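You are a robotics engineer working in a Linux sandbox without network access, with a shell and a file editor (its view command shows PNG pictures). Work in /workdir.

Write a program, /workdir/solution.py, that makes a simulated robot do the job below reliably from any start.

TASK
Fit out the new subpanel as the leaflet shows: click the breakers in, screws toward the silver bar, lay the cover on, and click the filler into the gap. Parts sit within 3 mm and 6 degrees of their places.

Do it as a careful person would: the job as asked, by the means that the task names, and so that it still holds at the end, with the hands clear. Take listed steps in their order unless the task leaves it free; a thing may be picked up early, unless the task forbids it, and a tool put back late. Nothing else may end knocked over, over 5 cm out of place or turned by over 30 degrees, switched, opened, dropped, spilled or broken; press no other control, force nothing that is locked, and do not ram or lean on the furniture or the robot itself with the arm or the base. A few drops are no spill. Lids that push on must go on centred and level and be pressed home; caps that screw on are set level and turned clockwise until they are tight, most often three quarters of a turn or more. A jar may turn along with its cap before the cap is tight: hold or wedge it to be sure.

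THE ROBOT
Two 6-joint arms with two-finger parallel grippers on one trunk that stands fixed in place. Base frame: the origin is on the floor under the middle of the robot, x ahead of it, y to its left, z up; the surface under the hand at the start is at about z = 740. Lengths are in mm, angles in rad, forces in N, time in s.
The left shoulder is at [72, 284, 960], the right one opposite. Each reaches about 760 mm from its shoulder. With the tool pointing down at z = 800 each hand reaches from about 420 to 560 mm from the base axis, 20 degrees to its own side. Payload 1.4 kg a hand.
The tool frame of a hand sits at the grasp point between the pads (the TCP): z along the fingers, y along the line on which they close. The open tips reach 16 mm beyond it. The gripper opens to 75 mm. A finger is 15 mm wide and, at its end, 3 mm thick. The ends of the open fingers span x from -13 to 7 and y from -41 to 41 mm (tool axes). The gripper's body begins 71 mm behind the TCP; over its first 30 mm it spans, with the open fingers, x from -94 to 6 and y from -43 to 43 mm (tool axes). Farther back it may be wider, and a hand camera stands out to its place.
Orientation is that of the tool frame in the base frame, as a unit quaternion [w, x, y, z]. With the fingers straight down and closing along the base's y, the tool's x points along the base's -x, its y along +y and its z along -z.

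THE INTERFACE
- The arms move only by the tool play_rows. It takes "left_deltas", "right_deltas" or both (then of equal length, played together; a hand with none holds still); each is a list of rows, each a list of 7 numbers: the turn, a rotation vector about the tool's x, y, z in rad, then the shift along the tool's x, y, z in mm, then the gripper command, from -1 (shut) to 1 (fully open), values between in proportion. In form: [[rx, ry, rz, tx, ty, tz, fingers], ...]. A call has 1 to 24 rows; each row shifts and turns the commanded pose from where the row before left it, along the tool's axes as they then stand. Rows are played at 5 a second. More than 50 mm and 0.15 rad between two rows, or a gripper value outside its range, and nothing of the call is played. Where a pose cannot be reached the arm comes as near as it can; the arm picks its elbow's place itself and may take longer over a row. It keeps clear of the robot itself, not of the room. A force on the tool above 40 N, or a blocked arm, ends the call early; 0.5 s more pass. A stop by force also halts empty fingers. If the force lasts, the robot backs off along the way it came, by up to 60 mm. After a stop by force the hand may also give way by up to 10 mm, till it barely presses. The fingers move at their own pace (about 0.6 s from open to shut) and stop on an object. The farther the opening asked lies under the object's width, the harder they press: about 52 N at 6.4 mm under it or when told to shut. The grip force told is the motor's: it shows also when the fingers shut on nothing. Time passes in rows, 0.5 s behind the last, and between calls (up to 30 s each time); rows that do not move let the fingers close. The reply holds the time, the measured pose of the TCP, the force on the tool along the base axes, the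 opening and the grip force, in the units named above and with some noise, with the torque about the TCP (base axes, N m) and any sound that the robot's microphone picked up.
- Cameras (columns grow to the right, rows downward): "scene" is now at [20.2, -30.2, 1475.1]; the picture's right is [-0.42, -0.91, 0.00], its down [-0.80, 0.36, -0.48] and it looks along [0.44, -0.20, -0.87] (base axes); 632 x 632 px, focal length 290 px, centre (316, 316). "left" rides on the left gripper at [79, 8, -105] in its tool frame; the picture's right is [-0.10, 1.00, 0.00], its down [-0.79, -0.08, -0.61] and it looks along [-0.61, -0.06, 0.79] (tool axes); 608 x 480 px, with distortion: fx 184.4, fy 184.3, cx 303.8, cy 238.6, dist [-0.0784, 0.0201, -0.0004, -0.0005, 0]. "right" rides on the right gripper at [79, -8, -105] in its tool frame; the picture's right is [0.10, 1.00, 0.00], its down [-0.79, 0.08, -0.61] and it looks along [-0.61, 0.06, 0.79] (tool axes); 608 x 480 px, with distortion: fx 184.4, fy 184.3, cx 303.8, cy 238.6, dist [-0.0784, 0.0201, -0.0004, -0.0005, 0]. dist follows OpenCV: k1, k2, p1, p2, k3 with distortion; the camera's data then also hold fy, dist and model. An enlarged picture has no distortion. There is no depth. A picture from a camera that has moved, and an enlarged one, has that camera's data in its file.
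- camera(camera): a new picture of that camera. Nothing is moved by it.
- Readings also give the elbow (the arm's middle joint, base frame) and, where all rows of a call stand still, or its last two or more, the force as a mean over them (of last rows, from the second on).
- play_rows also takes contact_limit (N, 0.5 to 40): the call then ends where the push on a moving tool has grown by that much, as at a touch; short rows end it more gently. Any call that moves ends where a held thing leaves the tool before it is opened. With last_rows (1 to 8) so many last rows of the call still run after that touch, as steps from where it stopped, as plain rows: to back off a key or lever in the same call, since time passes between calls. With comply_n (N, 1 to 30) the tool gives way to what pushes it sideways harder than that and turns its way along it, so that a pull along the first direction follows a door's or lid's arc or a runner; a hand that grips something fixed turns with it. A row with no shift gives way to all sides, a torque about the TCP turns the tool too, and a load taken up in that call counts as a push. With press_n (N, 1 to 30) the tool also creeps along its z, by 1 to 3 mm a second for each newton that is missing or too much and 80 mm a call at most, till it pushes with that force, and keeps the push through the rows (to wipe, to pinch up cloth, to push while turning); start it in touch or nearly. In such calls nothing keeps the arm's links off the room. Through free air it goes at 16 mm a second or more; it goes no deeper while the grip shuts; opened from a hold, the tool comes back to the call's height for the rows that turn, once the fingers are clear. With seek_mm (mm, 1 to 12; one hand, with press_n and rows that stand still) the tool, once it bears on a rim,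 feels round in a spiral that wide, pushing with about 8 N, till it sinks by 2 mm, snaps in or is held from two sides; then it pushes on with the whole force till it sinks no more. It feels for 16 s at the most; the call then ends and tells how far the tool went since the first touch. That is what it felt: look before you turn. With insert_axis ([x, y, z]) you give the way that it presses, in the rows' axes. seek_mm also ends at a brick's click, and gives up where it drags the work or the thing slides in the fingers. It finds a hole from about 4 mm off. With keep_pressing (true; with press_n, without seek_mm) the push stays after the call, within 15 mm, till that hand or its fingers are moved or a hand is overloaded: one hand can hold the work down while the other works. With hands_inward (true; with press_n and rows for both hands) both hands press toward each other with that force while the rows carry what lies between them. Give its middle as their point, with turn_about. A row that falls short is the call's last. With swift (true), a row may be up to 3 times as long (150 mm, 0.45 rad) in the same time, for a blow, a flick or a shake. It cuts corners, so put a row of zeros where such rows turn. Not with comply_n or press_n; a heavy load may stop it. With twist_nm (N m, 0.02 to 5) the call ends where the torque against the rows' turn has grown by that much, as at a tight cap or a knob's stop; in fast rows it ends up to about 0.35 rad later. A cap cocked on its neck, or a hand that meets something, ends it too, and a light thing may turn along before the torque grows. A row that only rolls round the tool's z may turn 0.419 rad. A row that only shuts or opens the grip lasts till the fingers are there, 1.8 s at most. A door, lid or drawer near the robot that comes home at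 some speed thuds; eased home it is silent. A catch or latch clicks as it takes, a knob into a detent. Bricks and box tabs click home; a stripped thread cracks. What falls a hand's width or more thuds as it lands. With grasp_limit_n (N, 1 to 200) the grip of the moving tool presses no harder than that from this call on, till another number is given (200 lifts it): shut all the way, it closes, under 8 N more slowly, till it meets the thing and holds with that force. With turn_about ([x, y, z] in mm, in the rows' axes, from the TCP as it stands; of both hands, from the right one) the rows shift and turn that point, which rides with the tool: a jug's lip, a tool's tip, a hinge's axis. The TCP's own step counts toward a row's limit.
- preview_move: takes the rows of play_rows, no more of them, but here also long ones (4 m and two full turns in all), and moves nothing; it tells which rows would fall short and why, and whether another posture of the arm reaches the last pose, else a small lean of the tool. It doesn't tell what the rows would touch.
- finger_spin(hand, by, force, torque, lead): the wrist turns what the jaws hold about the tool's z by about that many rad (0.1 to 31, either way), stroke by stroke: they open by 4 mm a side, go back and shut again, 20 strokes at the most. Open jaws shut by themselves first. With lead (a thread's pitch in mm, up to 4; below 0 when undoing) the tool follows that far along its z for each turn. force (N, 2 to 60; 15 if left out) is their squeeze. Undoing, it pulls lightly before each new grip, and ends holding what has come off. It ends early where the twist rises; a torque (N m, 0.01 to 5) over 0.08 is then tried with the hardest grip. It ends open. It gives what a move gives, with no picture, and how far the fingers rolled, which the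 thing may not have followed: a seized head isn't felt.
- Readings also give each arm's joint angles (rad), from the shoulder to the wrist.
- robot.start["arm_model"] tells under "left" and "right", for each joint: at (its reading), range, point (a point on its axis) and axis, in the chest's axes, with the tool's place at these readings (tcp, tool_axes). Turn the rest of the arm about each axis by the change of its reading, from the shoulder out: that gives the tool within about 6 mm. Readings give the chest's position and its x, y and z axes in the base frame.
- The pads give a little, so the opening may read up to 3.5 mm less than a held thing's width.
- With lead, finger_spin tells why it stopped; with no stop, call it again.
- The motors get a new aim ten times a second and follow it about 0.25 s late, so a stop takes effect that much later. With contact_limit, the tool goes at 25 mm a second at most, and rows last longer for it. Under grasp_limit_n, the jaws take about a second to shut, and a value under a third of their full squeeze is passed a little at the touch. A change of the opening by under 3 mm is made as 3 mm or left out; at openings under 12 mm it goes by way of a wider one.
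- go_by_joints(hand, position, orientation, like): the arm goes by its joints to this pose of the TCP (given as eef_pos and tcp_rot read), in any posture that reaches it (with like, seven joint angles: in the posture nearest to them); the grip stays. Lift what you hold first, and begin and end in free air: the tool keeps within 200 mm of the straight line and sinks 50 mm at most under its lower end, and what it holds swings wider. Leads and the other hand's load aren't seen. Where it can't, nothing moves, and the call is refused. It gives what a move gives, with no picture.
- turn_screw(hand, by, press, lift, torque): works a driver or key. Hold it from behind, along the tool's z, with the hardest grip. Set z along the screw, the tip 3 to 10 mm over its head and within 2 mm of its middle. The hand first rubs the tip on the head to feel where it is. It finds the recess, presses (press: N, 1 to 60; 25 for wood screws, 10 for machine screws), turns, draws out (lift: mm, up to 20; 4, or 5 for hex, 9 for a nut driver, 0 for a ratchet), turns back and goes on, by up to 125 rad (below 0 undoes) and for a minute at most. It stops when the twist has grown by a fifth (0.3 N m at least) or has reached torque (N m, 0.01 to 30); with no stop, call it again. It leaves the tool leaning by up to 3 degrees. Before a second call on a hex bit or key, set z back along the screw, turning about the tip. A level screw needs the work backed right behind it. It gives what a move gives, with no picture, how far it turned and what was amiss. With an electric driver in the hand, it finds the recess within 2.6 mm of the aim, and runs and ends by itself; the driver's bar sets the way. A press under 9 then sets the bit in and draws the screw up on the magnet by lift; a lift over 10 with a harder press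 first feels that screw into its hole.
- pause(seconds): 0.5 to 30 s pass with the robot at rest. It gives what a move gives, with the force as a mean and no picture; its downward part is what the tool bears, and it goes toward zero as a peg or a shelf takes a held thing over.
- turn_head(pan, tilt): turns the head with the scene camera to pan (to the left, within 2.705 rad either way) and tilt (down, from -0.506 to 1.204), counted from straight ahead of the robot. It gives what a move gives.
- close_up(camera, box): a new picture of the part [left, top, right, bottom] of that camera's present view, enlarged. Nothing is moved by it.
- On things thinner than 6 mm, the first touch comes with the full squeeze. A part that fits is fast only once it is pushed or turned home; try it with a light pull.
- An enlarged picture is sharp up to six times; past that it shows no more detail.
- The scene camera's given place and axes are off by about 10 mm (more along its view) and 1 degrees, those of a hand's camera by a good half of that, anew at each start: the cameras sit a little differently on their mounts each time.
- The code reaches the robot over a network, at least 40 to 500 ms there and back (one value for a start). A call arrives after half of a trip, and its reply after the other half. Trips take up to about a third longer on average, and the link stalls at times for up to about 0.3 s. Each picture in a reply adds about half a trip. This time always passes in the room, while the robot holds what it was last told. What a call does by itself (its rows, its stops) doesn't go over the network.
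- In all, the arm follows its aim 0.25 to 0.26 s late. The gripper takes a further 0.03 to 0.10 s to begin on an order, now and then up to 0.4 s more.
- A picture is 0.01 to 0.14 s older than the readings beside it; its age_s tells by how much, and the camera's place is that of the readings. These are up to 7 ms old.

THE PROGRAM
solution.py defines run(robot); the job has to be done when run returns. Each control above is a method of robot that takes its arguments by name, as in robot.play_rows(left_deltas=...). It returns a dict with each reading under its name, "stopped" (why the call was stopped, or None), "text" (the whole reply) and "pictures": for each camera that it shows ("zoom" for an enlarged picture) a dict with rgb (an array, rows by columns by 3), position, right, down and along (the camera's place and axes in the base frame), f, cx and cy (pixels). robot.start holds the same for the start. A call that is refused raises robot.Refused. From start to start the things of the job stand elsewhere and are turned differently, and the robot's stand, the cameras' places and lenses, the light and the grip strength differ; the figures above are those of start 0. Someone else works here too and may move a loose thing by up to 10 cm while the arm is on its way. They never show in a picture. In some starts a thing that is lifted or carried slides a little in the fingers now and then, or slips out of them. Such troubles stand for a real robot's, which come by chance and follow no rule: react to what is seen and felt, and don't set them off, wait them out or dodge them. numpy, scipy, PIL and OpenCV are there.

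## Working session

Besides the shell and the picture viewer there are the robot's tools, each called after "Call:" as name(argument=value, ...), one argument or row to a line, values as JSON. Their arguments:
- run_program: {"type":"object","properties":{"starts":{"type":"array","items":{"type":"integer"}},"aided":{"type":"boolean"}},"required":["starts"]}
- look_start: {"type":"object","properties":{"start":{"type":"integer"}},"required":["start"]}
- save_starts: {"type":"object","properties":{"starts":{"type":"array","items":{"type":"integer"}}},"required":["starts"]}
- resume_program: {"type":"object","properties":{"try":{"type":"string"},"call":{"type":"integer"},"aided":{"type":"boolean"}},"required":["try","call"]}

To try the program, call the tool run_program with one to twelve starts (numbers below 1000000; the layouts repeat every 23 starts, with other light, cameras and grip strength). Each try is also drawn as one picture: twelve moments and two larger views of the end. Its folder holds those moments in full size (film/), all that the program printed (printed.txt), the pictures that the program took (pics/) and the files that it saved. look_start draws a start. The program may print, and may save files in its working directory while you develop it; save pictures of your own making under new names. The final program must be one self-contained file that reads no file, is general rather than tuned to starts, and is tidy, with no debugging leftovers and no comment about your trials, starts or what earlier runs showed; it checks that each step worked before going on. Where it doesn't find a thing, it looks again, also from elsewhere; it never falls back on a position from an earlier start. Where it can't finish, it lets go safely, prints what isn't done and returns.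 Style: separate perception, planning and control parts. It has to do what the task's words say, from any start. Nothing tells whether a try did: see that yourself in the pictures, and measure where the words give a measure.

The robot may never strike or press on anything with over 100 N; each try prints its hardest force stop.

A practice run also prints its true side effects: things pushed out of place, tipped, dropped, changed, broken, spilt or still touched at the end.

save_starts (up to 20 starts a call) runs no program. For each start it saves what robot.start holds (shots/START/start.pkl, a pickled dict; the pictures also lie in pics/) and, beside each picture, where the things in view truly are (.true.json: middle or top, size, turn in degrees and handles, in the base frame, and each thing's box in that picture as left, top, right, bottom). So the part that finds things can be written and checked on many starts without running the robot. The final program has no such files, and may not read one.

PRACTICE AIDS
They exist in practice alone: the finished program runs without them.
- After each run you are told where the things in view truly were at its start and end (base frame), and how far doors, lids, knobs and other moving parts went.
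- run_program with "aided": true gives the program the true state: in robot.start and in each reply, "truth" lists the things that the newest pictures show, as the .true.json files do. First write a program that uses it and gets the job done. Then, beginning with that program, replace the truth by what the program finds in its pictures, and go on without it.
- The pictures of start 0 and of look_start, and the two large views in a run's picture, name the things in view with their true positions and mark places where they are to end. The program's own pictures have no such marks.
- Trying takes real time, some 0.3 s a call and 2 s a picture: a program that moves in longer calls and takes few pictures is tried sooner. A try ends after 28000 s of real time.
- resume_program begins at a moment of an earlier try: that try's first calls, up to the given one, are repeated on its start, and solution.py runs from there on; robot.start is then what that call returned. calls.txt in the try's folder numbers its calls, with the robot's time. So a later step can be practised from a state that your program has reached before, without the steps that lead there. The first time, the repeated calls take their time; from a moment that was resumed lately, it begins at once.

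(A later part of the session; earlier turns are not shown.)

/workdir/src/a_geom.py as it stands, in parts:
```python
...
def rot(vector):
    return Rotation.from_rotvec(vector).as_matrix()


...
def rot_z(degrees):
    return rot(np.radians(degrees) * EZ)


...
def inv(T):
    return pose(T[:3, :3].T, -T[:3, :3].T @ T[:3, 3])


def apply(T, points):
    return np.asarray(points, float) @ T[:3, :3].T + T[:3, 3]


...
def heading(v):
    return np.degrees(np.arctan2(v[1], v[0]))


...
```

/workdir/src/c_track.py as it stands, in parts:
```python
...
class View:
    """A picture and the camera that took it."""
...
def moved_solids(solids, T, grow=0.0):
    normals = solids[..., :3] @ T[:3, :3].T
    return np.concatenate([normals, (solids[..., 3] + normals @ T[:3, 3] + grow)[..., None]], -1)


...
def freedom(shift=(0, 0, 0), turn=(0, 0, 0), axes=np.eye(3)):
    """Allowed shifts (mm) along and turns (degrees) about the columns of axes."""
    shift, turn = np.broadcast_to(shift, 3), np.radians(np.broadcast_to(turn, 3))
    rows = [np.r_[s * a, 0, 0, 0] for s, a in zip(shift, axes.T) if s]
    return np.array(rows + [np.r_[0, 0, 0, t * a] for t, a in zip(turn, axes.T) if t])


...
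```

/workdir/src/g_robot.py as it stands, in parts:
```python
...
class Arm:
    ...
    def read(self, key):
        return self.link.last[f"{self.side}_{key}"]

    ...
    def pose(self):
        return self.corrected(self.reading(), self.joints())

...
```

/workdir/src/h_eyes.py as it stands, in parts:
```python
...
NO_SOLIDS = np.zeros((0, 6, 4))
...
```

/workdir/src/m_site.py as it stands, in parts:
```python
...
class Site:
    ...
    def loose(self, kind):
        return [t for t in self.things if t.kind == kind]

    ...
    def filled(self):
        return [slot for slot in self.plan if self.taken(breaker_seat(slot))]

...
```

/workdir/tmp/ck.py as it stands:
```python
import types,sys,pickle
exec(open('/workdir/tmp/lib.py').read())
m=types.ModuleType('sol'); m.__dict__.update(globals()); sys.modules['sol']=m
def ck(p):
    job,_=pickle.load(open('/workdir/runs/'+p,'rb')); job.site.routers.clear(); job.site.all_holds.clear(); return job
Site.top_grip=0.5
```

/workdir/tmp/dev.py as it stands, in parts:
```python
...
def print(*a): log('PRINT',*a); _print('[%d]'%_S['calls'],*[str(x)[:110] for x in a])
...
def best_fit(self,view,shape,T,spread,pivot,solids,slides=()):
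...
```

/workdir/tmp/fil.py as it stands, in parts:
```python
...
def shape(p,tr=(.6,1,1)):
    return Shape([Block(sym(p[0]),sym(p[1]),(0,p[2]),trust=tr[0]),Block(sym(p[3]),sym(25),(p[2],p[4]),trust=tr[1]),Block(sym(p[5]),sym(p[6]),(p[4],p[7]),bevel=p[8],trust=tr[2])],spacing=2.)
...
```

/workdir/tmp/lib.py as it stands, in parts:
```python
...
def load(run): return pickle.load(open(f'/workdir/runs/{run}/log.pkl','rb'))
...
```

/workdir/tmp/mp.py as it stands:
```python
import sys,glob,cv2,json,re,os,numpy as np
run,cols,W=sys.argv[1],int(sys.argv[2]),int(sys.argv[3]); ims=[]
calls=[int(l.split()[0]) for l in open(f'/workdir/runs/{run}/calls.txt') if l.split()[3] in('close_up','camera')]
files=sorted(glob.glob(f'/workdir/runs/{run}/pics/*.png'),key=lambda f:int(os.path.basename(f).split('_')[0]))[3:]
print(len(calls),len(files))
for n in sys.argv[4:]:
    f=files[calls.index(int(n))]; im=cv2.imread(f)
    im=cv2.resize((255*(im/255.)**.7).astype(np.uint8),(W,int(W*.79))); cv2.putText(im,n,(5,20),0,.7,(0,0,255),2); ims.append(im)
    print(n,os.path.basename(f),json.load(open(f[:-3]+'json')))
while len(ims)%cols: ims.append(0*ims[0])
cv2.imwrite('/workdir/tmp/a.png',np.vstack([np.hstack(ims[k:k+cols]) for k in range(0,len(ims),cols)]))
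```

```bash
cd /workdir; cp tmp/final_v3.py solution.py; awk '$1>=940 && $1<=1003 && ($4=="close_up"||$4=="camera"){printf "%s ",$1}' runs/078_start70/calls.txt; echo; python - <<'E'
import subprocess
calls=[int(l.split()[0]) for l in open('/workdir/runs/078_start70/calls.txt') if l.split()[3]=='close_up' and 970<int(l.split()[0])<1002]
print(calls)
subprocess.run(['python','/workdir/tmp/mp.py','078_start70','3','560',*map(str,[c for c in calls if c<982]+calls[-3:])])
E
```

```text
943 947 955 963 964 965 966 967 968 969 970 971 972 976 977 983 984 985 986 987 988 989 990 991 992 996 997 1003 
543 543
972 1030_zoom.png {'position': [34.5, -12.2, 1484.1], 'right': [-0.1489, -0.9889, 0.0], 'down': [-0.8042, 0.1211, -0.582], 'along': [0.5755, -0.0866, -0.8132], 'f': 1490.3, 'cx': 215.5, 'cy': 292.9, 'age_s': 0.041}
976 1034_zoom.png {'position': [356.4, -188.9, 1059.3], 'right': [-0.4149, 0.9095, -0.0258], 'down': [0.4837, 0.2445, 0.8404], 'along': [0.7706, 0.3361, -0.5414], 'f': 404.4, 'cx': 204.5, 'cy': 455.4, 'age_s': 0.05}
977 1035_zoom.png {'position': [356.4, -188.9, 1059.3], 'right': [-0.4149, 0.9095, -0.0258], 'down': [0.4838, 0.2445, 0.8404], 'along': [0.7706, 0.3361, -0.5414], 'f': 674.2, 'cx': 300.0, 'cy': 665.3, 'age_s': 0.028}
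992 1050_zoom.png {'position': [34.5, -12.2, 1484.1], 'right': [-0.1489, -0.9889, 0.0], 'down': [-0.8042, 0.1211, -0.582], 'along': [0.5755, -0.0866, -0.8132], 'f': 1488.9, 'cx': 209.3, 'cy': 283.0, 'age_s': 0.035}
996 1054_zoom.png {'position': [356.4, -188.7, 1054.8], 'right': [-0.4227, 0.9058, -0.0256], 'down': [0.481, 0.2482, 0.8408], 'along': [0.768, 0.3432, -0.5407], 'f': 407.0, 'cx': 204.7, 'cy': 454.9, 'age_s': 0.031}
997 1055_zoom.png {'position': [356.4, -188.7, 1054.8], 'right': [-0.4228, 0.9058, -0.0255], 'down': [0.4812, 0.2483, 0.8407], 'along': [0.7679, 0.3432, -0.5409], 'f': 675.1, 'cx': 305.0, 'cy': 660.0, 'age_s': 0.039}
[972, 976, 977, 983, 984, 985, 986, 987, 988, 989, 990, 992, 996, 997]
```

View /workdir/tmp/a.png

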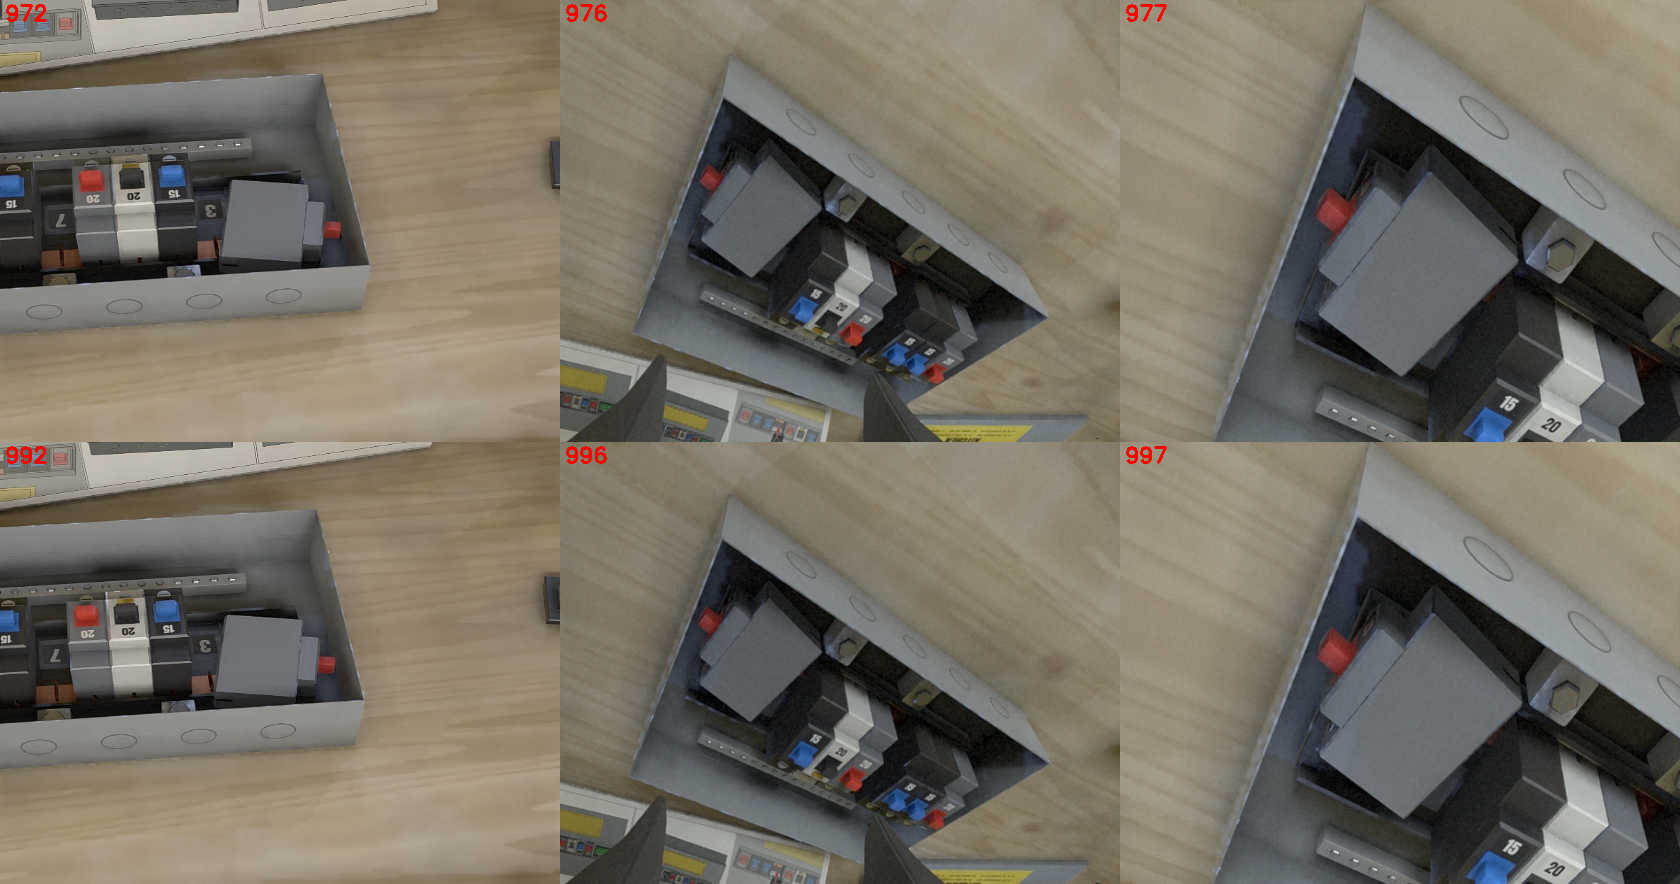

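```bash
cd /workdir && ls runs/080_start70/*.pkl | tr '\n' ' '; grep -n "class View" -A14 src/c_track.py; cat > tmp/t3.py <<'E'
exec(open('tmp/ck.py').read())
import json
np.set_printoptions(precision=1,suppress=True,linewidth=200)
job=ck('080_start70/ck_fit_breaker3.pkl'); s=job.site
print(s.panel.T[:3,3],heading(s.panel.T[:3,0]),s.filled())
def view(n):
    d=json.load(open(f'runs/078_start70/pics/{n}_zoom.json')); d['rgb']=cv2.imread(f'runs/078_start70/pics/{n}_zoom.png')[:,:,::-1].copy(); v=View(d); v.T=v.told; return v
v=view(1034); P0=pose(rot_z(86),[551,-38,740])
f=job.eyes.best_fit(v,s.panel.shape,P0,freedom(15,3),P0[:3,3],NO_SOLIDS,np.arange(-30,30,.75)); print('panel',f.score,f.T[:3,3])
C=P0@inv(f.T); v=view(1035); v.T=C@v.told
part=s.loose('twenty')[0]; best=[]
for end in (0,1):
  for yaw in (-15,0,15):
    for tx in (-15,0,15):
      for ty in (-15,0,15):
        R=rot_z(yaw)@rot(np.radians([tx,ty,0]))@np.column_stack([[0,0,1],[-1,0,0],[0,-1,0]])@(rot_z(180) if end else np.eye(3))
        T=pose(R,np.array([502,-141,779])-R@part.shape.middle)
        g=job.eyes.best_fit(v,part.shape,T,freedom(4,5),np.array([502,-141,779.]),moved_solids(s.panel.shape.solids,P0,1.0)); best.append((g.merit,g.T))
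best.sort(key=lambda x:-x[0])
for m,T in best[:4]: print('%.2f'%m,apply(T,part.shape.middle),np.round(T[:3,:3].T,2).tolist())
pickle.dump((P0,best[0][1]),open('tmp/stuck70.pkl','wb'))
E
python tmp/t3.py
```

```text
runs/080_start70/ck_choose_order.pkl runs/080_start70/ck_clear_hands.pkl runs/080_start70/ck_fit_breaker1.5.pkl runs/080_start70/ck_fit_breaker10.pkl runs/080_start70/ck_fit_breaker3.pkl runs/080_start70/ck_fit_breaker4.pkl runs/080_start70/ck_fit_breaker5.pkl runs/080_start70/ck_fit_breaker6.pkl runs/080_start70/ck_fit_breaker8.pkl runs/080_start70/ck_fit_breaker9.pkl runs/080_start70/ck_fit_filler.pkl runs/080_start70/ck_lay_cover.pkl runs/080_start70/ck_make_panel_handy.pkl runs/080_start70/ck_prepare.pkl 8:class View:
9-    """A picture and the camera that took it."""
10-
11-    def __init__(self, picture, T=None):
12-        self.rgb = picture["rgb"]
13-        self.height, self.width = self.rgb.shape[:2]
14-        self.f = np.array([picture["f"], picture.get("fy", picture["f"])], float)
15-        self.centre = np.array([picture["cx"], picture["cy"]], float) - 0.5
16-        self.dist = np.array(picture.get("dist", np.zeros(5)), float)
17-        u, _, vt = np.linalg.svd(np.stack([picture[k] for k in ("right", "down", "along")], 1))
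18-        self.told = pose(u @ vt, picture["position"])
19-        self.T = self.told if T is None else T
20-        self.tone = blurred(np.log(self.rgb.astype(np.float32) + 24), 0.7)
21-
22-    def pixels(self, local):
[515.    0.1 740. ] 84.26970789556066 [np.float64(4.0), np.float64(5.0), np.float64(6.0), np.float64(8.0), np.float64(9.0), np.float64(10.0)]
panel 0.6133103094239172 [540.6 -31.  739. ]
0.69 [ 501.3 -142.3  780.6] [[-0.01, -0.03, 1.0], [-0.96, 0.26, -0.0], [-0.26, -0.96, -0.03]]
0.66 [ 501.3 -142.1  780.7] [[0.0, 0.05, 1.0], [-0.96, 0.28, -0.01], [-0.28, -0.96, 0.04]]
0.66 [ 501.3 -142.3  780.5] [[-0.01, -0.03, 1.0], [-0.97, 0.26, -0.0], [-0.26, -0.96, -0.03]]
0.65 [ 501.3 -142.3  780.5] [[-0.01, -0.02, 1.0], [-0.96, 0.26, -0.0], [-0.26, -0.96, -0.03]]
```

```bash
cd /workdir && cat mk.sh && wc -l src/* && cat src/n_skills.py
```

```text
#!/bin/bash
cd /workdir
python - "$@" <<'P'
import sys
order='a_geom b_kin c_track d_parts e_hand e2_colour f_belief h_eyes k_survey k2_hunt i_plan j_route l_push m_site g_robot n_skills o_job'.split()
parts=[open(f'src/{f}.py').read().strip('\n') for f in order]+[open(f).read() for f in sys.argv[1:]]
open('solution.py','w').write('\n\n\n'.join(parts)+'\n')
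P
python -m py_compile solution.py
   122 src/a_geom.py
    95 src/b_kin.py
   376 src/c_track.py
   106 src/d_parts.py
    76 src/e2_colour.py
    52 src/e_hand.py
   134 src/f_belief.py
   236 src/g_robot.py
   123 src/h_eyes.py
    81 src/i_plan.py
   238 src/j_route.py
   133 src/k2_hunt.py
   203 src/k_survey.py
   117 src/l_push.py
   226 src/m_site.py
   297 src/n_skills.py
   334 src/o_job.py
  2949 total
# ======================================================================================
# Control: what the hands do. Each skill ends in free air, also when it fails.
# ======================================================================================

class Hands:
    def __init__(self, link, site, eyes):
        self.link, self.site, self.eyes, self.arms = link, site, eyes, site.arms
        self.rng, self.parked = np.random.default_rng(0), {}

    def holder(self):
        return next((arm for arm in self.arms if arm.load is not None), None)

    def travel(self, arm, goal, onward=()):
        """Go round everything to a pose, and straight on from there."""
        spheres = hand_spheres(max(arm.opening, arm.read("finger_gap")))
        if arm.load is not None:
            body = filled(arm.load.shape)
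            spheres = np.concatenate([spheres, np.column_stack([apply(arm.hold, body[:, :3]), body[:, 3]])])
        self.parked.pop(arm, None)
        for detours in range(3):
            path = find_path(arm, self.site.obstacles(), spheres, goal, self.rng, 2 * detours)
            if path is None:
                arm.follow([self.highest(arm, backed(arm.pose(), 15), 30)], 12)
                break
            for k in range(0, len(path), 12):
                arm.follow(path[k:k + 12])
            if gap(arm.pose(), goal)[0] < 35:
                arm.settle(goal, 2.5, 1.5)
                return arm.follow(onward, 12)
        raise Setback(f"no free way for the {arm.side} hand")

    def park(self, arm, swing=80.0):
        if self.parked.get(arm) != swing:
            R = rot_z(swing if arm.side == "left" else -swing)
            self.travel(arm, pose(R @ DOWN, arm.kin.base * [1, 1, 0] + R @ [240, 0, 1000]))
            self.parked[arm] = swing

    def make_way(self, arm):
        for other in self.arms:
            if other is not arm and other not in self.parked:
                self.park(other)

    def highest(self, arm, T, height):
        """The pose as high over T as the arm gets, up to a height."""
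        poses = np.array([raised(T, h) for h in np.linspace(height, 0, 7)])
        _, reach, turn, _ = arm.solve(poses)
        return poses[np.argmax((reach > 3) & (turn > 0.04))]

    def hover(self, arm, T, height):
        self.make_way(arm)
        self.travel(arm, self.highest(arm, T, height))

    def lookout(self, arm, point):
        """A pose from which the hand's camera has a point of the table in sight, clear of the fingers; or None."""
        turns = [rot_z(heading(point - arm.kin.base)) @ rot_y(-tilt) @ DOWN for tilt in range(0, 61, 10)]
        poses = np.array([pose(R, point - R @ (arm.mount[:3, 3] + distance * unit([-0.15, 0, 1])))
                          for distance in range(320, 900, 60) for R in turns])
        _, reach, turn, _ = arm.solve(poses)
        good = (reach > 10) & (turn > 0.25) & (self.site.obstacles().room(poses, hand_spheres(OPEN), cap=60) > 50)
        return poses[good.argmax()] if good.any() else None

    def view(self, arm, point):
        lookout = self.lookout(arm, point)
        if lookout is None:
            raise Setback(f"the {arm.side} hand gets no view of the table")
        arm.opening = OPEN
        self.hover(arm, lookout, 0)

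    def find(self, arm, thing, view=None, least=0.4):
        view = self.eyes.look(arm, thing, view, least)
        if view is None:
            if thing is not self.site.panel and thing is not self.site.cover:
                thing.lose(thing.middle)
            raise Setback(f"the {thing.kind} is not where it was")
        return view

    def find_load(self, arm, view=None):
        if self.eyes.look_in_hand(arm, view) is None:
            arm.still(3)
            if self.eyes.look_in_hand(arm, None, 4.0) is None:
                raise Setback(f"cannot make out how the {arm.load.kind} sits in the hand")

    def calibrate(self, arm):
        """Learn the camera's place on the hand and the arm's errors, by looking at the panel."""
        found = False
        for offset in ([-80, 60, 0], [40, -60, 0]):
            self.view(arm, self.site.panel.middle + offset)
            found = found or calibrate_mount(arm)
            self.find(arm, self.site.panel)

    def close_in(self, arm, tool, grasp):
        """Bring the open fingers the last bit of the way to tool(), and shut them."""
        if not arm.settle(tool(16), 1.0, 1.0) or arm.follow([tool()], 5, contact_limit=20) or not arm.settle(tool()):
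            raise Setback("the fingers met something on the way in")
        arm.set_opening(0)
        if not grasp.narrowest < arm.read("finger_gap") < grasp.width + 1.5:
            raise Setback("the fingers missed their hold")

    def pick(self, arm, part, grasp):
        """Pick a part up, unless a closer look shows that the grasp does not suit."""
        tool = lambda back=0.0: backed(part.T @ grasp.T, back)
        arm.opening, planned = grasp.opening, part.T
        suits = lambda: (gap(planned, part.T)[1] < 45
                         and workable(arm, self.site.obstacles_beside(part), tool(), arm.opening))
        self.hover(arm, tool(BACK_OFF), 50)
        part.loosen(5, 4)
        self.find(arm, part)
        if not suits():
            return
        self.travel(arm, tool(BACK_OFF), [tool(16)])
        try:
            self.find(arm, part)
            if not suits():
                return arm.follow([backed(arm.pose(), BACK_OFF)], 12)
            self.close_in(arm, tool, grasp)
        except Setback:
            grasp.penalty += 0.3
            self.let_go(arm, grasp)
            raise
        arm.load, arm.grasp, arm.hold, part.anchor = part, grasp, inv(grasp.T), None
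        arm.shift(25 * EZ, 8)
        self.find_load(arm)
        if part.astray:
            arm.follow([self.highest(arm, arm.pose(), 70)], 8)

    def let_go(self, arm, grasp):
        arm.load = None
        arm.set_opening(grasp.opening)
        clear = raised(arm.pose(), 7)
        arm.follow([clear, backed(clear, BACK_OFF - 5)], 7)

    def let_down(self, arm, place):
        """Lower the load till it touches the table, and let go of it. Gives the pose that it had then."""
        tool = lambda: place @ inv(arm.hold)
        self.hover(arm, raised(tool(), 25), 0)
        self.find_load(arm)
        arm.follow([raised(tool(), 10)], 8)
        arm.settle(raised(tool(), 10), 1.5, 1.0)
        if arm.feel_down(tool(), 4, 12) > 9:
            arm.shift(30 * EZ)
            raise Setback(f"something is under the {arm.load.kind}")
        arm.bear(1.5)
        reached = arm.pose() @ arm.hold
        arm.load.lose(apply(reached, arm.load.shape.middle))
        self.let_go(arm, arm.grasp)
        return reached

    def set_down(self, arm, place):
        part, reached = arm.load, self.let_down(arm, place)
        part.put(shifted(place, (reached - place)[:3, 3] * [1, 1, 0]), 5, 4)
        self.find(arm, part)

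    def shove_along(self, arm, start, way):
        if arm.feel_down(start, 10) > 4:
            raise Setback("the fingers do not get down beside what they are to push")
        for part in np.array_split(way, -(-len(way) // 3)):
            arm.follow(part, 8)
        arm.settle(way[-1], 2.0, 2.0)
        arm.bear(0)
        arm.bear(0)
        arm.shift(5 * unit((start - way[-1])[:3, 3]))

    def drag_along(self, arm, start, way, press=7.0):
        if not -20 < arm.feel_down(start, 0, 21) < 2:
            raise Setback("the fingers do not come down on what they are to drag")
        height = arm.pose()[2, 3]
        for T in [arm.pose()] * 3 + way + way[-1:]:
            here = arm.pose()[2, 3]
            if here < height - 8:
                break
            arm.follow([raised(T, here - T[2, 3] - 0.55 * (press - arm.read("force")[2]))], 8)
        arm.relax()

    def push(self, thing, arm, drags, tools, expected):
        """Slide a thing with the shut fingers along some tool poses. Gives False if it no longer lies as planned."""
        planned = thing.T
        arm.opening = 0.0
        as_planned = lambda: np.all(np.less(gap(planned, thing.T), 20))
        self.hover(arm, tools[0], 30)
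        thing.loosen(4, 3)
        self.find(arm, thing)
        if as_planned():
            self.travel(arm, thing.T @ inv(planned) @ tools[0])
            self.find(arm, thing)
        if not as_planned():
            return False
        start, *way = thing.T @ inv(planned) @ np.array(tools[1:])
        expected = thing.T @ inv(planned) @ expected
        arm.follow([raised(start, 22)], 8)
        arm.settle(raised(start, 22), 1.0, 1.0)
        try:
            if drags:
                self.drag_along(arm, start, way)
            else:
                self.shove_along(arm, start, way)
        finally:
            arm.shift(45 * EZ)
        self.find_pushed(arm, thing, thing.T, expected)
        return True

    def find_pushed(self, arm, thing, before, expected):
        """Find a thing that may have gone all the way with a stroke, or hardly at all."""
        assume = lambda share: thing.put(blend(before, expected, share), 6 + 0.25 * gap(before, expected)[0], 10)
        assume(0.8)
        self.view(arm, thing.middle)
        for share in (0.15, 0.7):
            if self.eyes.look(arm, thing, least=0.5):
                return
            assume(share)
        self.find(arm, thing)

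    def sight(self, arm, seat):
        """Find the panel round a seat, and the load, in one picture."""
        corners = arm.load.shape.corners
        points = np.concatenate([apply(self.site.panel.T @ seat, corners), apply(arm.pose() @ arm.hold, corners)])
        self.find_load(arm, self.find(arm, self.site.panel, self.eyes.shoot(arm, points, 40), 0.3))

    def lower_into(self, arm, seat, stages, beyond=0.0):
        """Lower the load by stages of (offset along the row, height), with a look at each. Gives the height left."""
        panel = self.site.panel
        tool = lambda aside, height: panel.T @ shifted(seat, [aside, 0, height]) @ inv(arm.hold)
        self.hover(arm, tool(*stages[0]), 0)
        panel.loosen(3, 2)
        self.find(arm, panel)
        self.find_load(arm)
        for (_, height), (aside, lower) in zip(stages, stages[1:]):
            arm.settle(tool(aside, height), 0.5, 0.3)
            left = arm.feel_down(tool(aside, lower), *((0, 0) if lower else (height, beyond)))
            if left > 3.5 or not lower:
                return left + lower
            arm.settle(tool(aside, lower), 1.0, 0.5, 1)
            self.sight(arm, seat)

    def press_home(self, arm, clicks, most=36.0):
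        """Push down till the count of clicks that hold is no longer what it was, then take the push away."""
        for force in [*np.arange(6, most, 2.5), most, most]:
            if self.link.clicks != clicks:
                break
            arm.bear(force)
        arm.relax()

    def resists_pull(self, arm):
        height = arm.pose()[2, 3]
        for _ in range(4):
            arm.bear(-7)
            if arm.pose()[2, 3] > height + 4:
                return False
        arm.relax()
        return True

    def install(self, arm, seat, stages, catch, bias):
        """Put the load in its seat and let go, or else lift it out again. Gives whether it went in.

        It is pressed only if it sinks lower than its catch. The tries aim off along the line of sight, which is judged
        worst. The bias tells by how much the seat is nearer to the camera than it looks, along the row and across it.
        """
        part, panel = arm.load, self.site.panel
        height = lambda: (inv(panel.T @ seat) @ arm.pose() @ arm.hold)[2, 3]
        nearer = -(seat @ inv(arm.hold) @ arm.mount)[:2, 2]
        for aim in (0, 1, -1, 0, 1.8):
            before, offset = self.link.clicks, nearer * bias + aim * unit(nearer) * [1.2, 2.5]
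            try:
                left = self.lower_into(arm, shifted(seat, [*offset, 0]), stages, 0 if catch else 6)
                pressed = catch and left < catch
                if pressed:
                    self.press_home(arm, before)
                    home = self.link.clicks > before or self.resists_pull(arm)
                else:
                    arm.bear(1.5)
                    home = not catch and left < 3
                if home:
                    self.site.attach(part, seat)
                    self.let_go(arm, arm.grasp)
                    return True
            finally:
                if arm.load is not None and height() < stages[0][1] - 5:
                    arm.shift((stages[0][1] - height()) * EZ, 8)
            if pressed and part is self.site.filler:
                break  # Its handle is so small that a push may have turned it in the fingers.
        arm.grasp.penalty += 1.0
        return False

    def press_again(self, arm, grasp, seat):
        """Take hold of a part in its seat and push it home once more."""
        panel = self.site.panel
        tool = lambda back=0.0: backed(panel.T @ seat @ grasp.T, back)
        arm.opening = grasp.opening
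        self.hover(arm, tool(BACK_OFF), 30)
        panel.loosen(3, 2)
        self.find(arm, panel)
        self.travel(arm, tool(BACK_OFF), [tool(16)])
        try:
            self.find(arm, panel)
            self.close_in(arm, tool, grasp)
            self.press_home(arm, self.link.clicks, 28)
        finally:
            self.let_go(arm, grasp)
```

```bash
cd /workdir && cat src/j_route.py
```

```text
# ======================================================================================
# Planning: grasps, and routes of a part from grasp to grasp by way of the table
# ======================================================================================

BACK_OFF = 35.0


class Grasp:
    """The tool's pose in a part's frame, closing across a block of it."""

    def __init__(self, block, axis, approach, flip, anchor, retreat, others, spare=16.0, margin=1.2):
        closing = np.eye(3)[axis] * (-1 if flip else 1)
        R = np.column_stack([np.cross(closing, approach), closing, approach])
        self.T, self.width = pose(R, anchor - R @ PAD), 2 * block.half[axis]
        self.opening, self.narrowest = min(self.width + spare, OPEN), self.width - 4.5
        spheres = np.concatenate([hand_spheres(self.width), hand_spheres(self.opening)])
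        for _ in range(6):
            room = min((b.depth(apply(self.T, spheres[:, :3])) - spheres[:, 3]).min() for b in others)
            self.T = shifted(self.T, retreat * max(margin - room, 0))
        lines = [[m] if k == axis else np.arange(m - h + 0.5, m + h, 1.0)
                 for k, (m, h) in enumerate(zip(block.middle, block.half))]
        points = np.stack(np.meshgrid(*lines), -1).reshape(-1, 3)
        x, _, z = apply(inv(self.T), points).T
        covered = points[(z < TIP - 1) & (x < 8) & (x > finger_back(z))]
        self.area = np.count_nonzero((z < TIP - 1) & (z > -12) & (x < 8) & (x > finger_back(z)))
        self.footprint = (covered.min(0) + covered.max(0)) / 2 if len(covered) else anchor
        self.penalty, self.sight, self.makeshift = 0.0, SIGHT_LINE, False

    def guarded(self, opening):
        """The spheres that must stay free: the hand's, and its camera's line of sight."""
        return np.concatenate([guarded(opening), self.sight])


def leaning_grasps(block, axis, leans, height, others, spare=16.0, depth=0.0):
    """Grasps across a block from above, leaning about the line on which the fingers close."""
    sideways = np.eye(3)[1 - axis]
    grasps = []
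    for flip, lean in itertools.product((False, True), np.radians(sorted({*leans, *np.negative(leans)}))):
        anchor = np.r_[block.middle[:2], height] + sideways * np.sin(lean) * depth
        grasps.append(Grasp(block, axis, -np.sin(lean) * sideways - np.cos(lean) * EZ, flip, anchor, EZ, others, spare))
    return grasps


def grasps_round(block, axis, others, inset):
    """Grasps across a block from all sides, at its corners and between them."""
    across = np.delete(np.eye(3), axis, 0)
    grasps = []
    for corner in itertools.product((-1, 0, 1), repeat=2):
        outward = np.array(corner) @ across
        for angle, flip in itertools.product(np.radians(range(0, 360, 18)), (False, True)):
            approach = np.array([np.cos(angle), np.sin(angle)]) @ across
            if approach @ unit(outward) < -0.65:
                anchor = block.middle + outward * np.maximum(block.half - inset, 0)
                grasps.append(Grasp(block, axis, approach, flip, anchor, -approach, others, 13.0))
                grasps[-1].penalty = 0.3
    return grasps


def firm(grasps, least, ample):
    for grasp in grasps:
        grasp.penalty += 0.35 * max(0, ample - grasp.area) / (ample - least)
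    return [g for g in grasps if g.area >= least]


def breaker_grasps(shape):
    body, nose, toggle = shape.blocks
    grasps = leaning_grasps(nose, 1, (0, 12, 24, 35), 56, [body, toggle])
    for grasp in grasps:
        grasp.T = shifted(grasp.T, -grasp.footprint[0] * EX)
    grasps += leaning_grasps(nose, 1, (45, 52, 58, 66, 78, 90), 56, [body, toggle], depth=nose.half[0] - 15.5)
    for flip, side, end, lean in itertools.product((False, True), (1, -1), (1, -1), (0, 20, 35, 48)):
        approach = rot_z(side * end * lean) @ (-side * EX)
        anchor = np.array([side * (body.half[0] - 13), end * 27, 26])
        grasps.append(Grasp(body, 2, approach, flip, anchor, end * EY, [nose, toggle], margin=3.0))
        grasps[-1].penalty = 0.2
    return firm(grasps, 95, 130)


def odd_breaker_grasps(shape):
    body, nose, toggle = shape.blocks
    return firm(grasps_round(body, 0, [toggle], 10) + grasps_round(body, 2, [nose, toggle], 9)[::3], 110, 200)


def cover_grasps(shape):
    """By the collar round its window. Off its middle the cover slowly sags, so that is only for rescuing it."""
    corners = np.concatenate([b.corners() for b in shape.blocks[4:]])
    collar, grasps = Block(*np.stack([corners.min(0), corners.max(0)], 1)), []
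    for offset in (0, -25, 25, -50, 50):
        for grasp in leaning_grasps(collar, 1, (0, 12, 24, 33), collar.low[2] + 4, shape.blocks[:4]):
            grasp.T, grasp.sight = shifted(grasp.T, offset * EX), SIGHT_LINE[:4]
            grasp.makeshift, grasp.penalty = offset != 0, np.sqrt(abs(offset))
            grasps.append(grasp)
    return firm(grasps, 90, 130)


def filler_grasps(shape):
    _, flange, _, handle = shape.blocks
    across = leaning_grasps(handle, 0, (0, 12, 24, 35, 45, 52), 15, [flange], 10)
    return firm(across + leaning_grasps(handle, 1, (0, 12, 24, 35, 45), 15, [flange], 14), 41, 79)


def odd_filler_grasps(shape):
    plug, flange, _, handle = shape.blocks
    both = Block(*np.stack([flange.low * [1, 1, 0], flange.high], 1))
    lengthwise = grasps_round(both, 1, [handle], 6)
    for grasp in lengthwise:
        grasp.narrowest = 2 * plug.half[1] - 4.5
        grasp.penalty += 0.2
    by_handle = leaning_grasps(handle, 1, (65, 78, 90), 17, [flange], 10)
    return firm(by_handle + grasps_round(plug, 0, [handle], 6) + lengthwise, 40, 90)


def shortfall(value, least, ample):
    """A cost that grows as a margin shrinks, and has no bound under the least one."""
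    return np.where(value < least, np.inf, np.maximum(ample - value, 0) ** 2 / (ample - least) ** 2)


def brink(points, spots):
    """The cost of working near the near edge or the ends of the area that some spots cover."""
    inset = np.minimum((points - spots.min(0)).min(1), spots[:, 1].max() - points[:, 1])
    return 0.5 * np.clip(1 - inset / 90, 0, 1)


def backed(poses, distance):
    return shifted(poses, -distance * poses[..., :3, 2])


def guarded(opening):
    """The hand's spheres, with more to spare round its body than round its fingertips."""
    spheres = hand_spheres(opening)
    spheres[:, 3] += np.clip(-spheres[:, 2] / 25, 0, 4)
    return spheres


def strain(arm, tools, lift=25.0):
    """The cost of working at each of a stack of tool poses, by the arm's reach and joints."""
    cost = np.zeros(len(tools))
    for poses in (tools, backed(tools, BACK_OFF), raised(tools, lift)):
        alive = np.isfinite(cost)
        if alive.any():
            _, reach, turn, _ = arm.solve(poses[alive])
            cost[alive] = np.maximum(cost[alive], 0.6 * shortfall(reach, 4, 30) + 0.6 * shortfall(turn, 0.05, 0.25))
    return cost


def crowding(arm, obstacles, tools, grasp):
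    """The cost of working at each of a stack of tool poses, by the room round hand and arm."""
    wide, shut = grasp.guarded(grasp.opening), grasp.guarded(grasp.width)
    room = np.min([obstacles.room(backed(tools, d), wide) for d in (0, BACK_OFF / 2, BACK_OFF)]
                  + [obstacles.room(raised(tools, h), shut) + 0.5 for h in (0, 12, 30)], 0)
    links = obstacles.clearance(*link_spheres(arm.solve(tools)[3]))
    return 0.8 * shortfall(np.minimum(room, links), 2, 9)


def workable(arm, obstacles, tool, opening):
    """Whether the hand can work at a pose at all, now that things are known more closely than when planned."""
    _, reach, turn, _ = arm.solve(tool[None])
    return reach[0] > 0 and turn[0] > 0 and obstacles.room(tool[None], hand_spheres(opening))[0] > 0


class Holds:
    """The ways in which either arm may hold a part."""

    def __init__(self, arms, grasps):
        self.holds = [(arm, grasp) for arm in arms for grasp in grasps]

    def holding(self, arm):
        """The costs of the holds for a route that starts with an arm's present one."""
        return np.array([0 if hold == (arm, arm.grasp) else np.inf for hold in self.holds])

    def costs_at(self, T, obstacles, lift=25.0, among=None):
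        """The cost of each hold with the part at one pose; among those that are picked, or else all but makeshifts."""
        costs = np.full(len(self.holds), np.inf)
        for k, (arm, grasp) in enumerate(self.holds):
            tool = (T @ grasp.T)[None]
            if tool[0, 2, 2] < -0.2 and (not grasp.makeshift if among is None else among[k]):
                cost = strain(arm, tool, lift)[0] + grasp.penalty
                if np.isfinite(cost):
                    costs[k] = cost + crowding(arm, obstacles, tool, grasp)[0]
        return costs


class Router(Holds):
    """Finds the cheapest series of picks and set-downs that brings a part to a goal."""

    def __init__(self, arms, shape, grasps, rests, spots):
        super().__init__(arms, grasps)
        self.shape, self.body, self.grasps = shape, filled(shape), grasps
        turned = np.array([pose(rot_z(yaw)) for yaw in range(0, 360, 20)])
        level = Obstacles([Block(sym(1), sym(1), sym(1))])
        self.places, self.strain = [], []
        for rest in (resting(shape, R) for R in rests):
            places = np.concatenate([shifted(turned @ rest, [x, y, 0]) for x, y in spots])
            costs = np.full((len(places), len(self.holds)), np.inf, np.float32)
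            for k, (arm, grasp) in enumerate(self.holds):
                room = level.room((rest @ grasp.T)[None], grasp.guarded(grasp.opening))[0]
                near = np.linalg.norm(places[:, :2, 3] - arm.kin.base[:2], axis=1) < 640
                if room >= 2:
                    costs[near, k] = strain(arm, places[near] @ grasp.T) + grasp.penalty + 0.8 * shortfall(room, 2, 9)
            useful = np.isfinite(costs).any(1)
            self.places.append(places[useful])
            self.strain.append(costs[useful])
        self.places = np.concatenate(self.places)
        self.strain = np.concatenate(self.strain) + brink((self.places @ np.r_[shape.middle, 1])[:, :2], spots)[:, None]

    def route(self, start, goal, obstacles, fewest=0):
        """From the costs of the holds at start and goal: the total cost and the (hold, place) steps."""
        free = obstacles.room(self.places, np.array([[*self.shape.middle, 0]]), cap=200, table=False)
        radius = np.sort(np.ptp(self.shape.corners, axis=0))[1] / 2
        rows = np.flatnonzero(free > radius + 12)
        costs = self.strain[rows] + (0.3 * np.maximum(radius + 90 - free[rows], 0) / 80)[:, None]
        checked = set()
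        for _ in range(400):
            to_go, choices = [goal], []
            for _ in range(4):
                leave = costs + to_go[-1]
                via = costs + (leave.min(1) + 1.0)[:, None]
                choices.append((via.argmin(0), leave.argmin(1)))
                to_go.append(via.min(0))
            totals = start + np.array(to_go)
            totals[:fewest] = np.inf
            depth, hold = np.unravel_index(totals.argmin(), totals.shape)
            if not np.isfinite(totals.min()):
                break
            steps = []
            for place_for, hold_for in choices[:depth][::-1]:
                steps.append((hold, place_for[hold]))
                hold = hold_for[place_for[hold]]
            unchecked = [row for _, row in steps if row not in checked]
            if not unchecked:
                return totals.min(), [(k, self.places[rows[row]]) for k, row in steps] + [(hold, None)]
            for row in unchecked:
                checked.add(row)
                T = self.places[rows[row]]
                fits = obstacles.room(T[None], self.body, table=False)[0] > 15
                among = np.isfinite(costs[row]) & fits
                costs[row] = np.maximum(costs[row], self.costs_at(T, obstacles, among=among))
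        return np.inf, []
```

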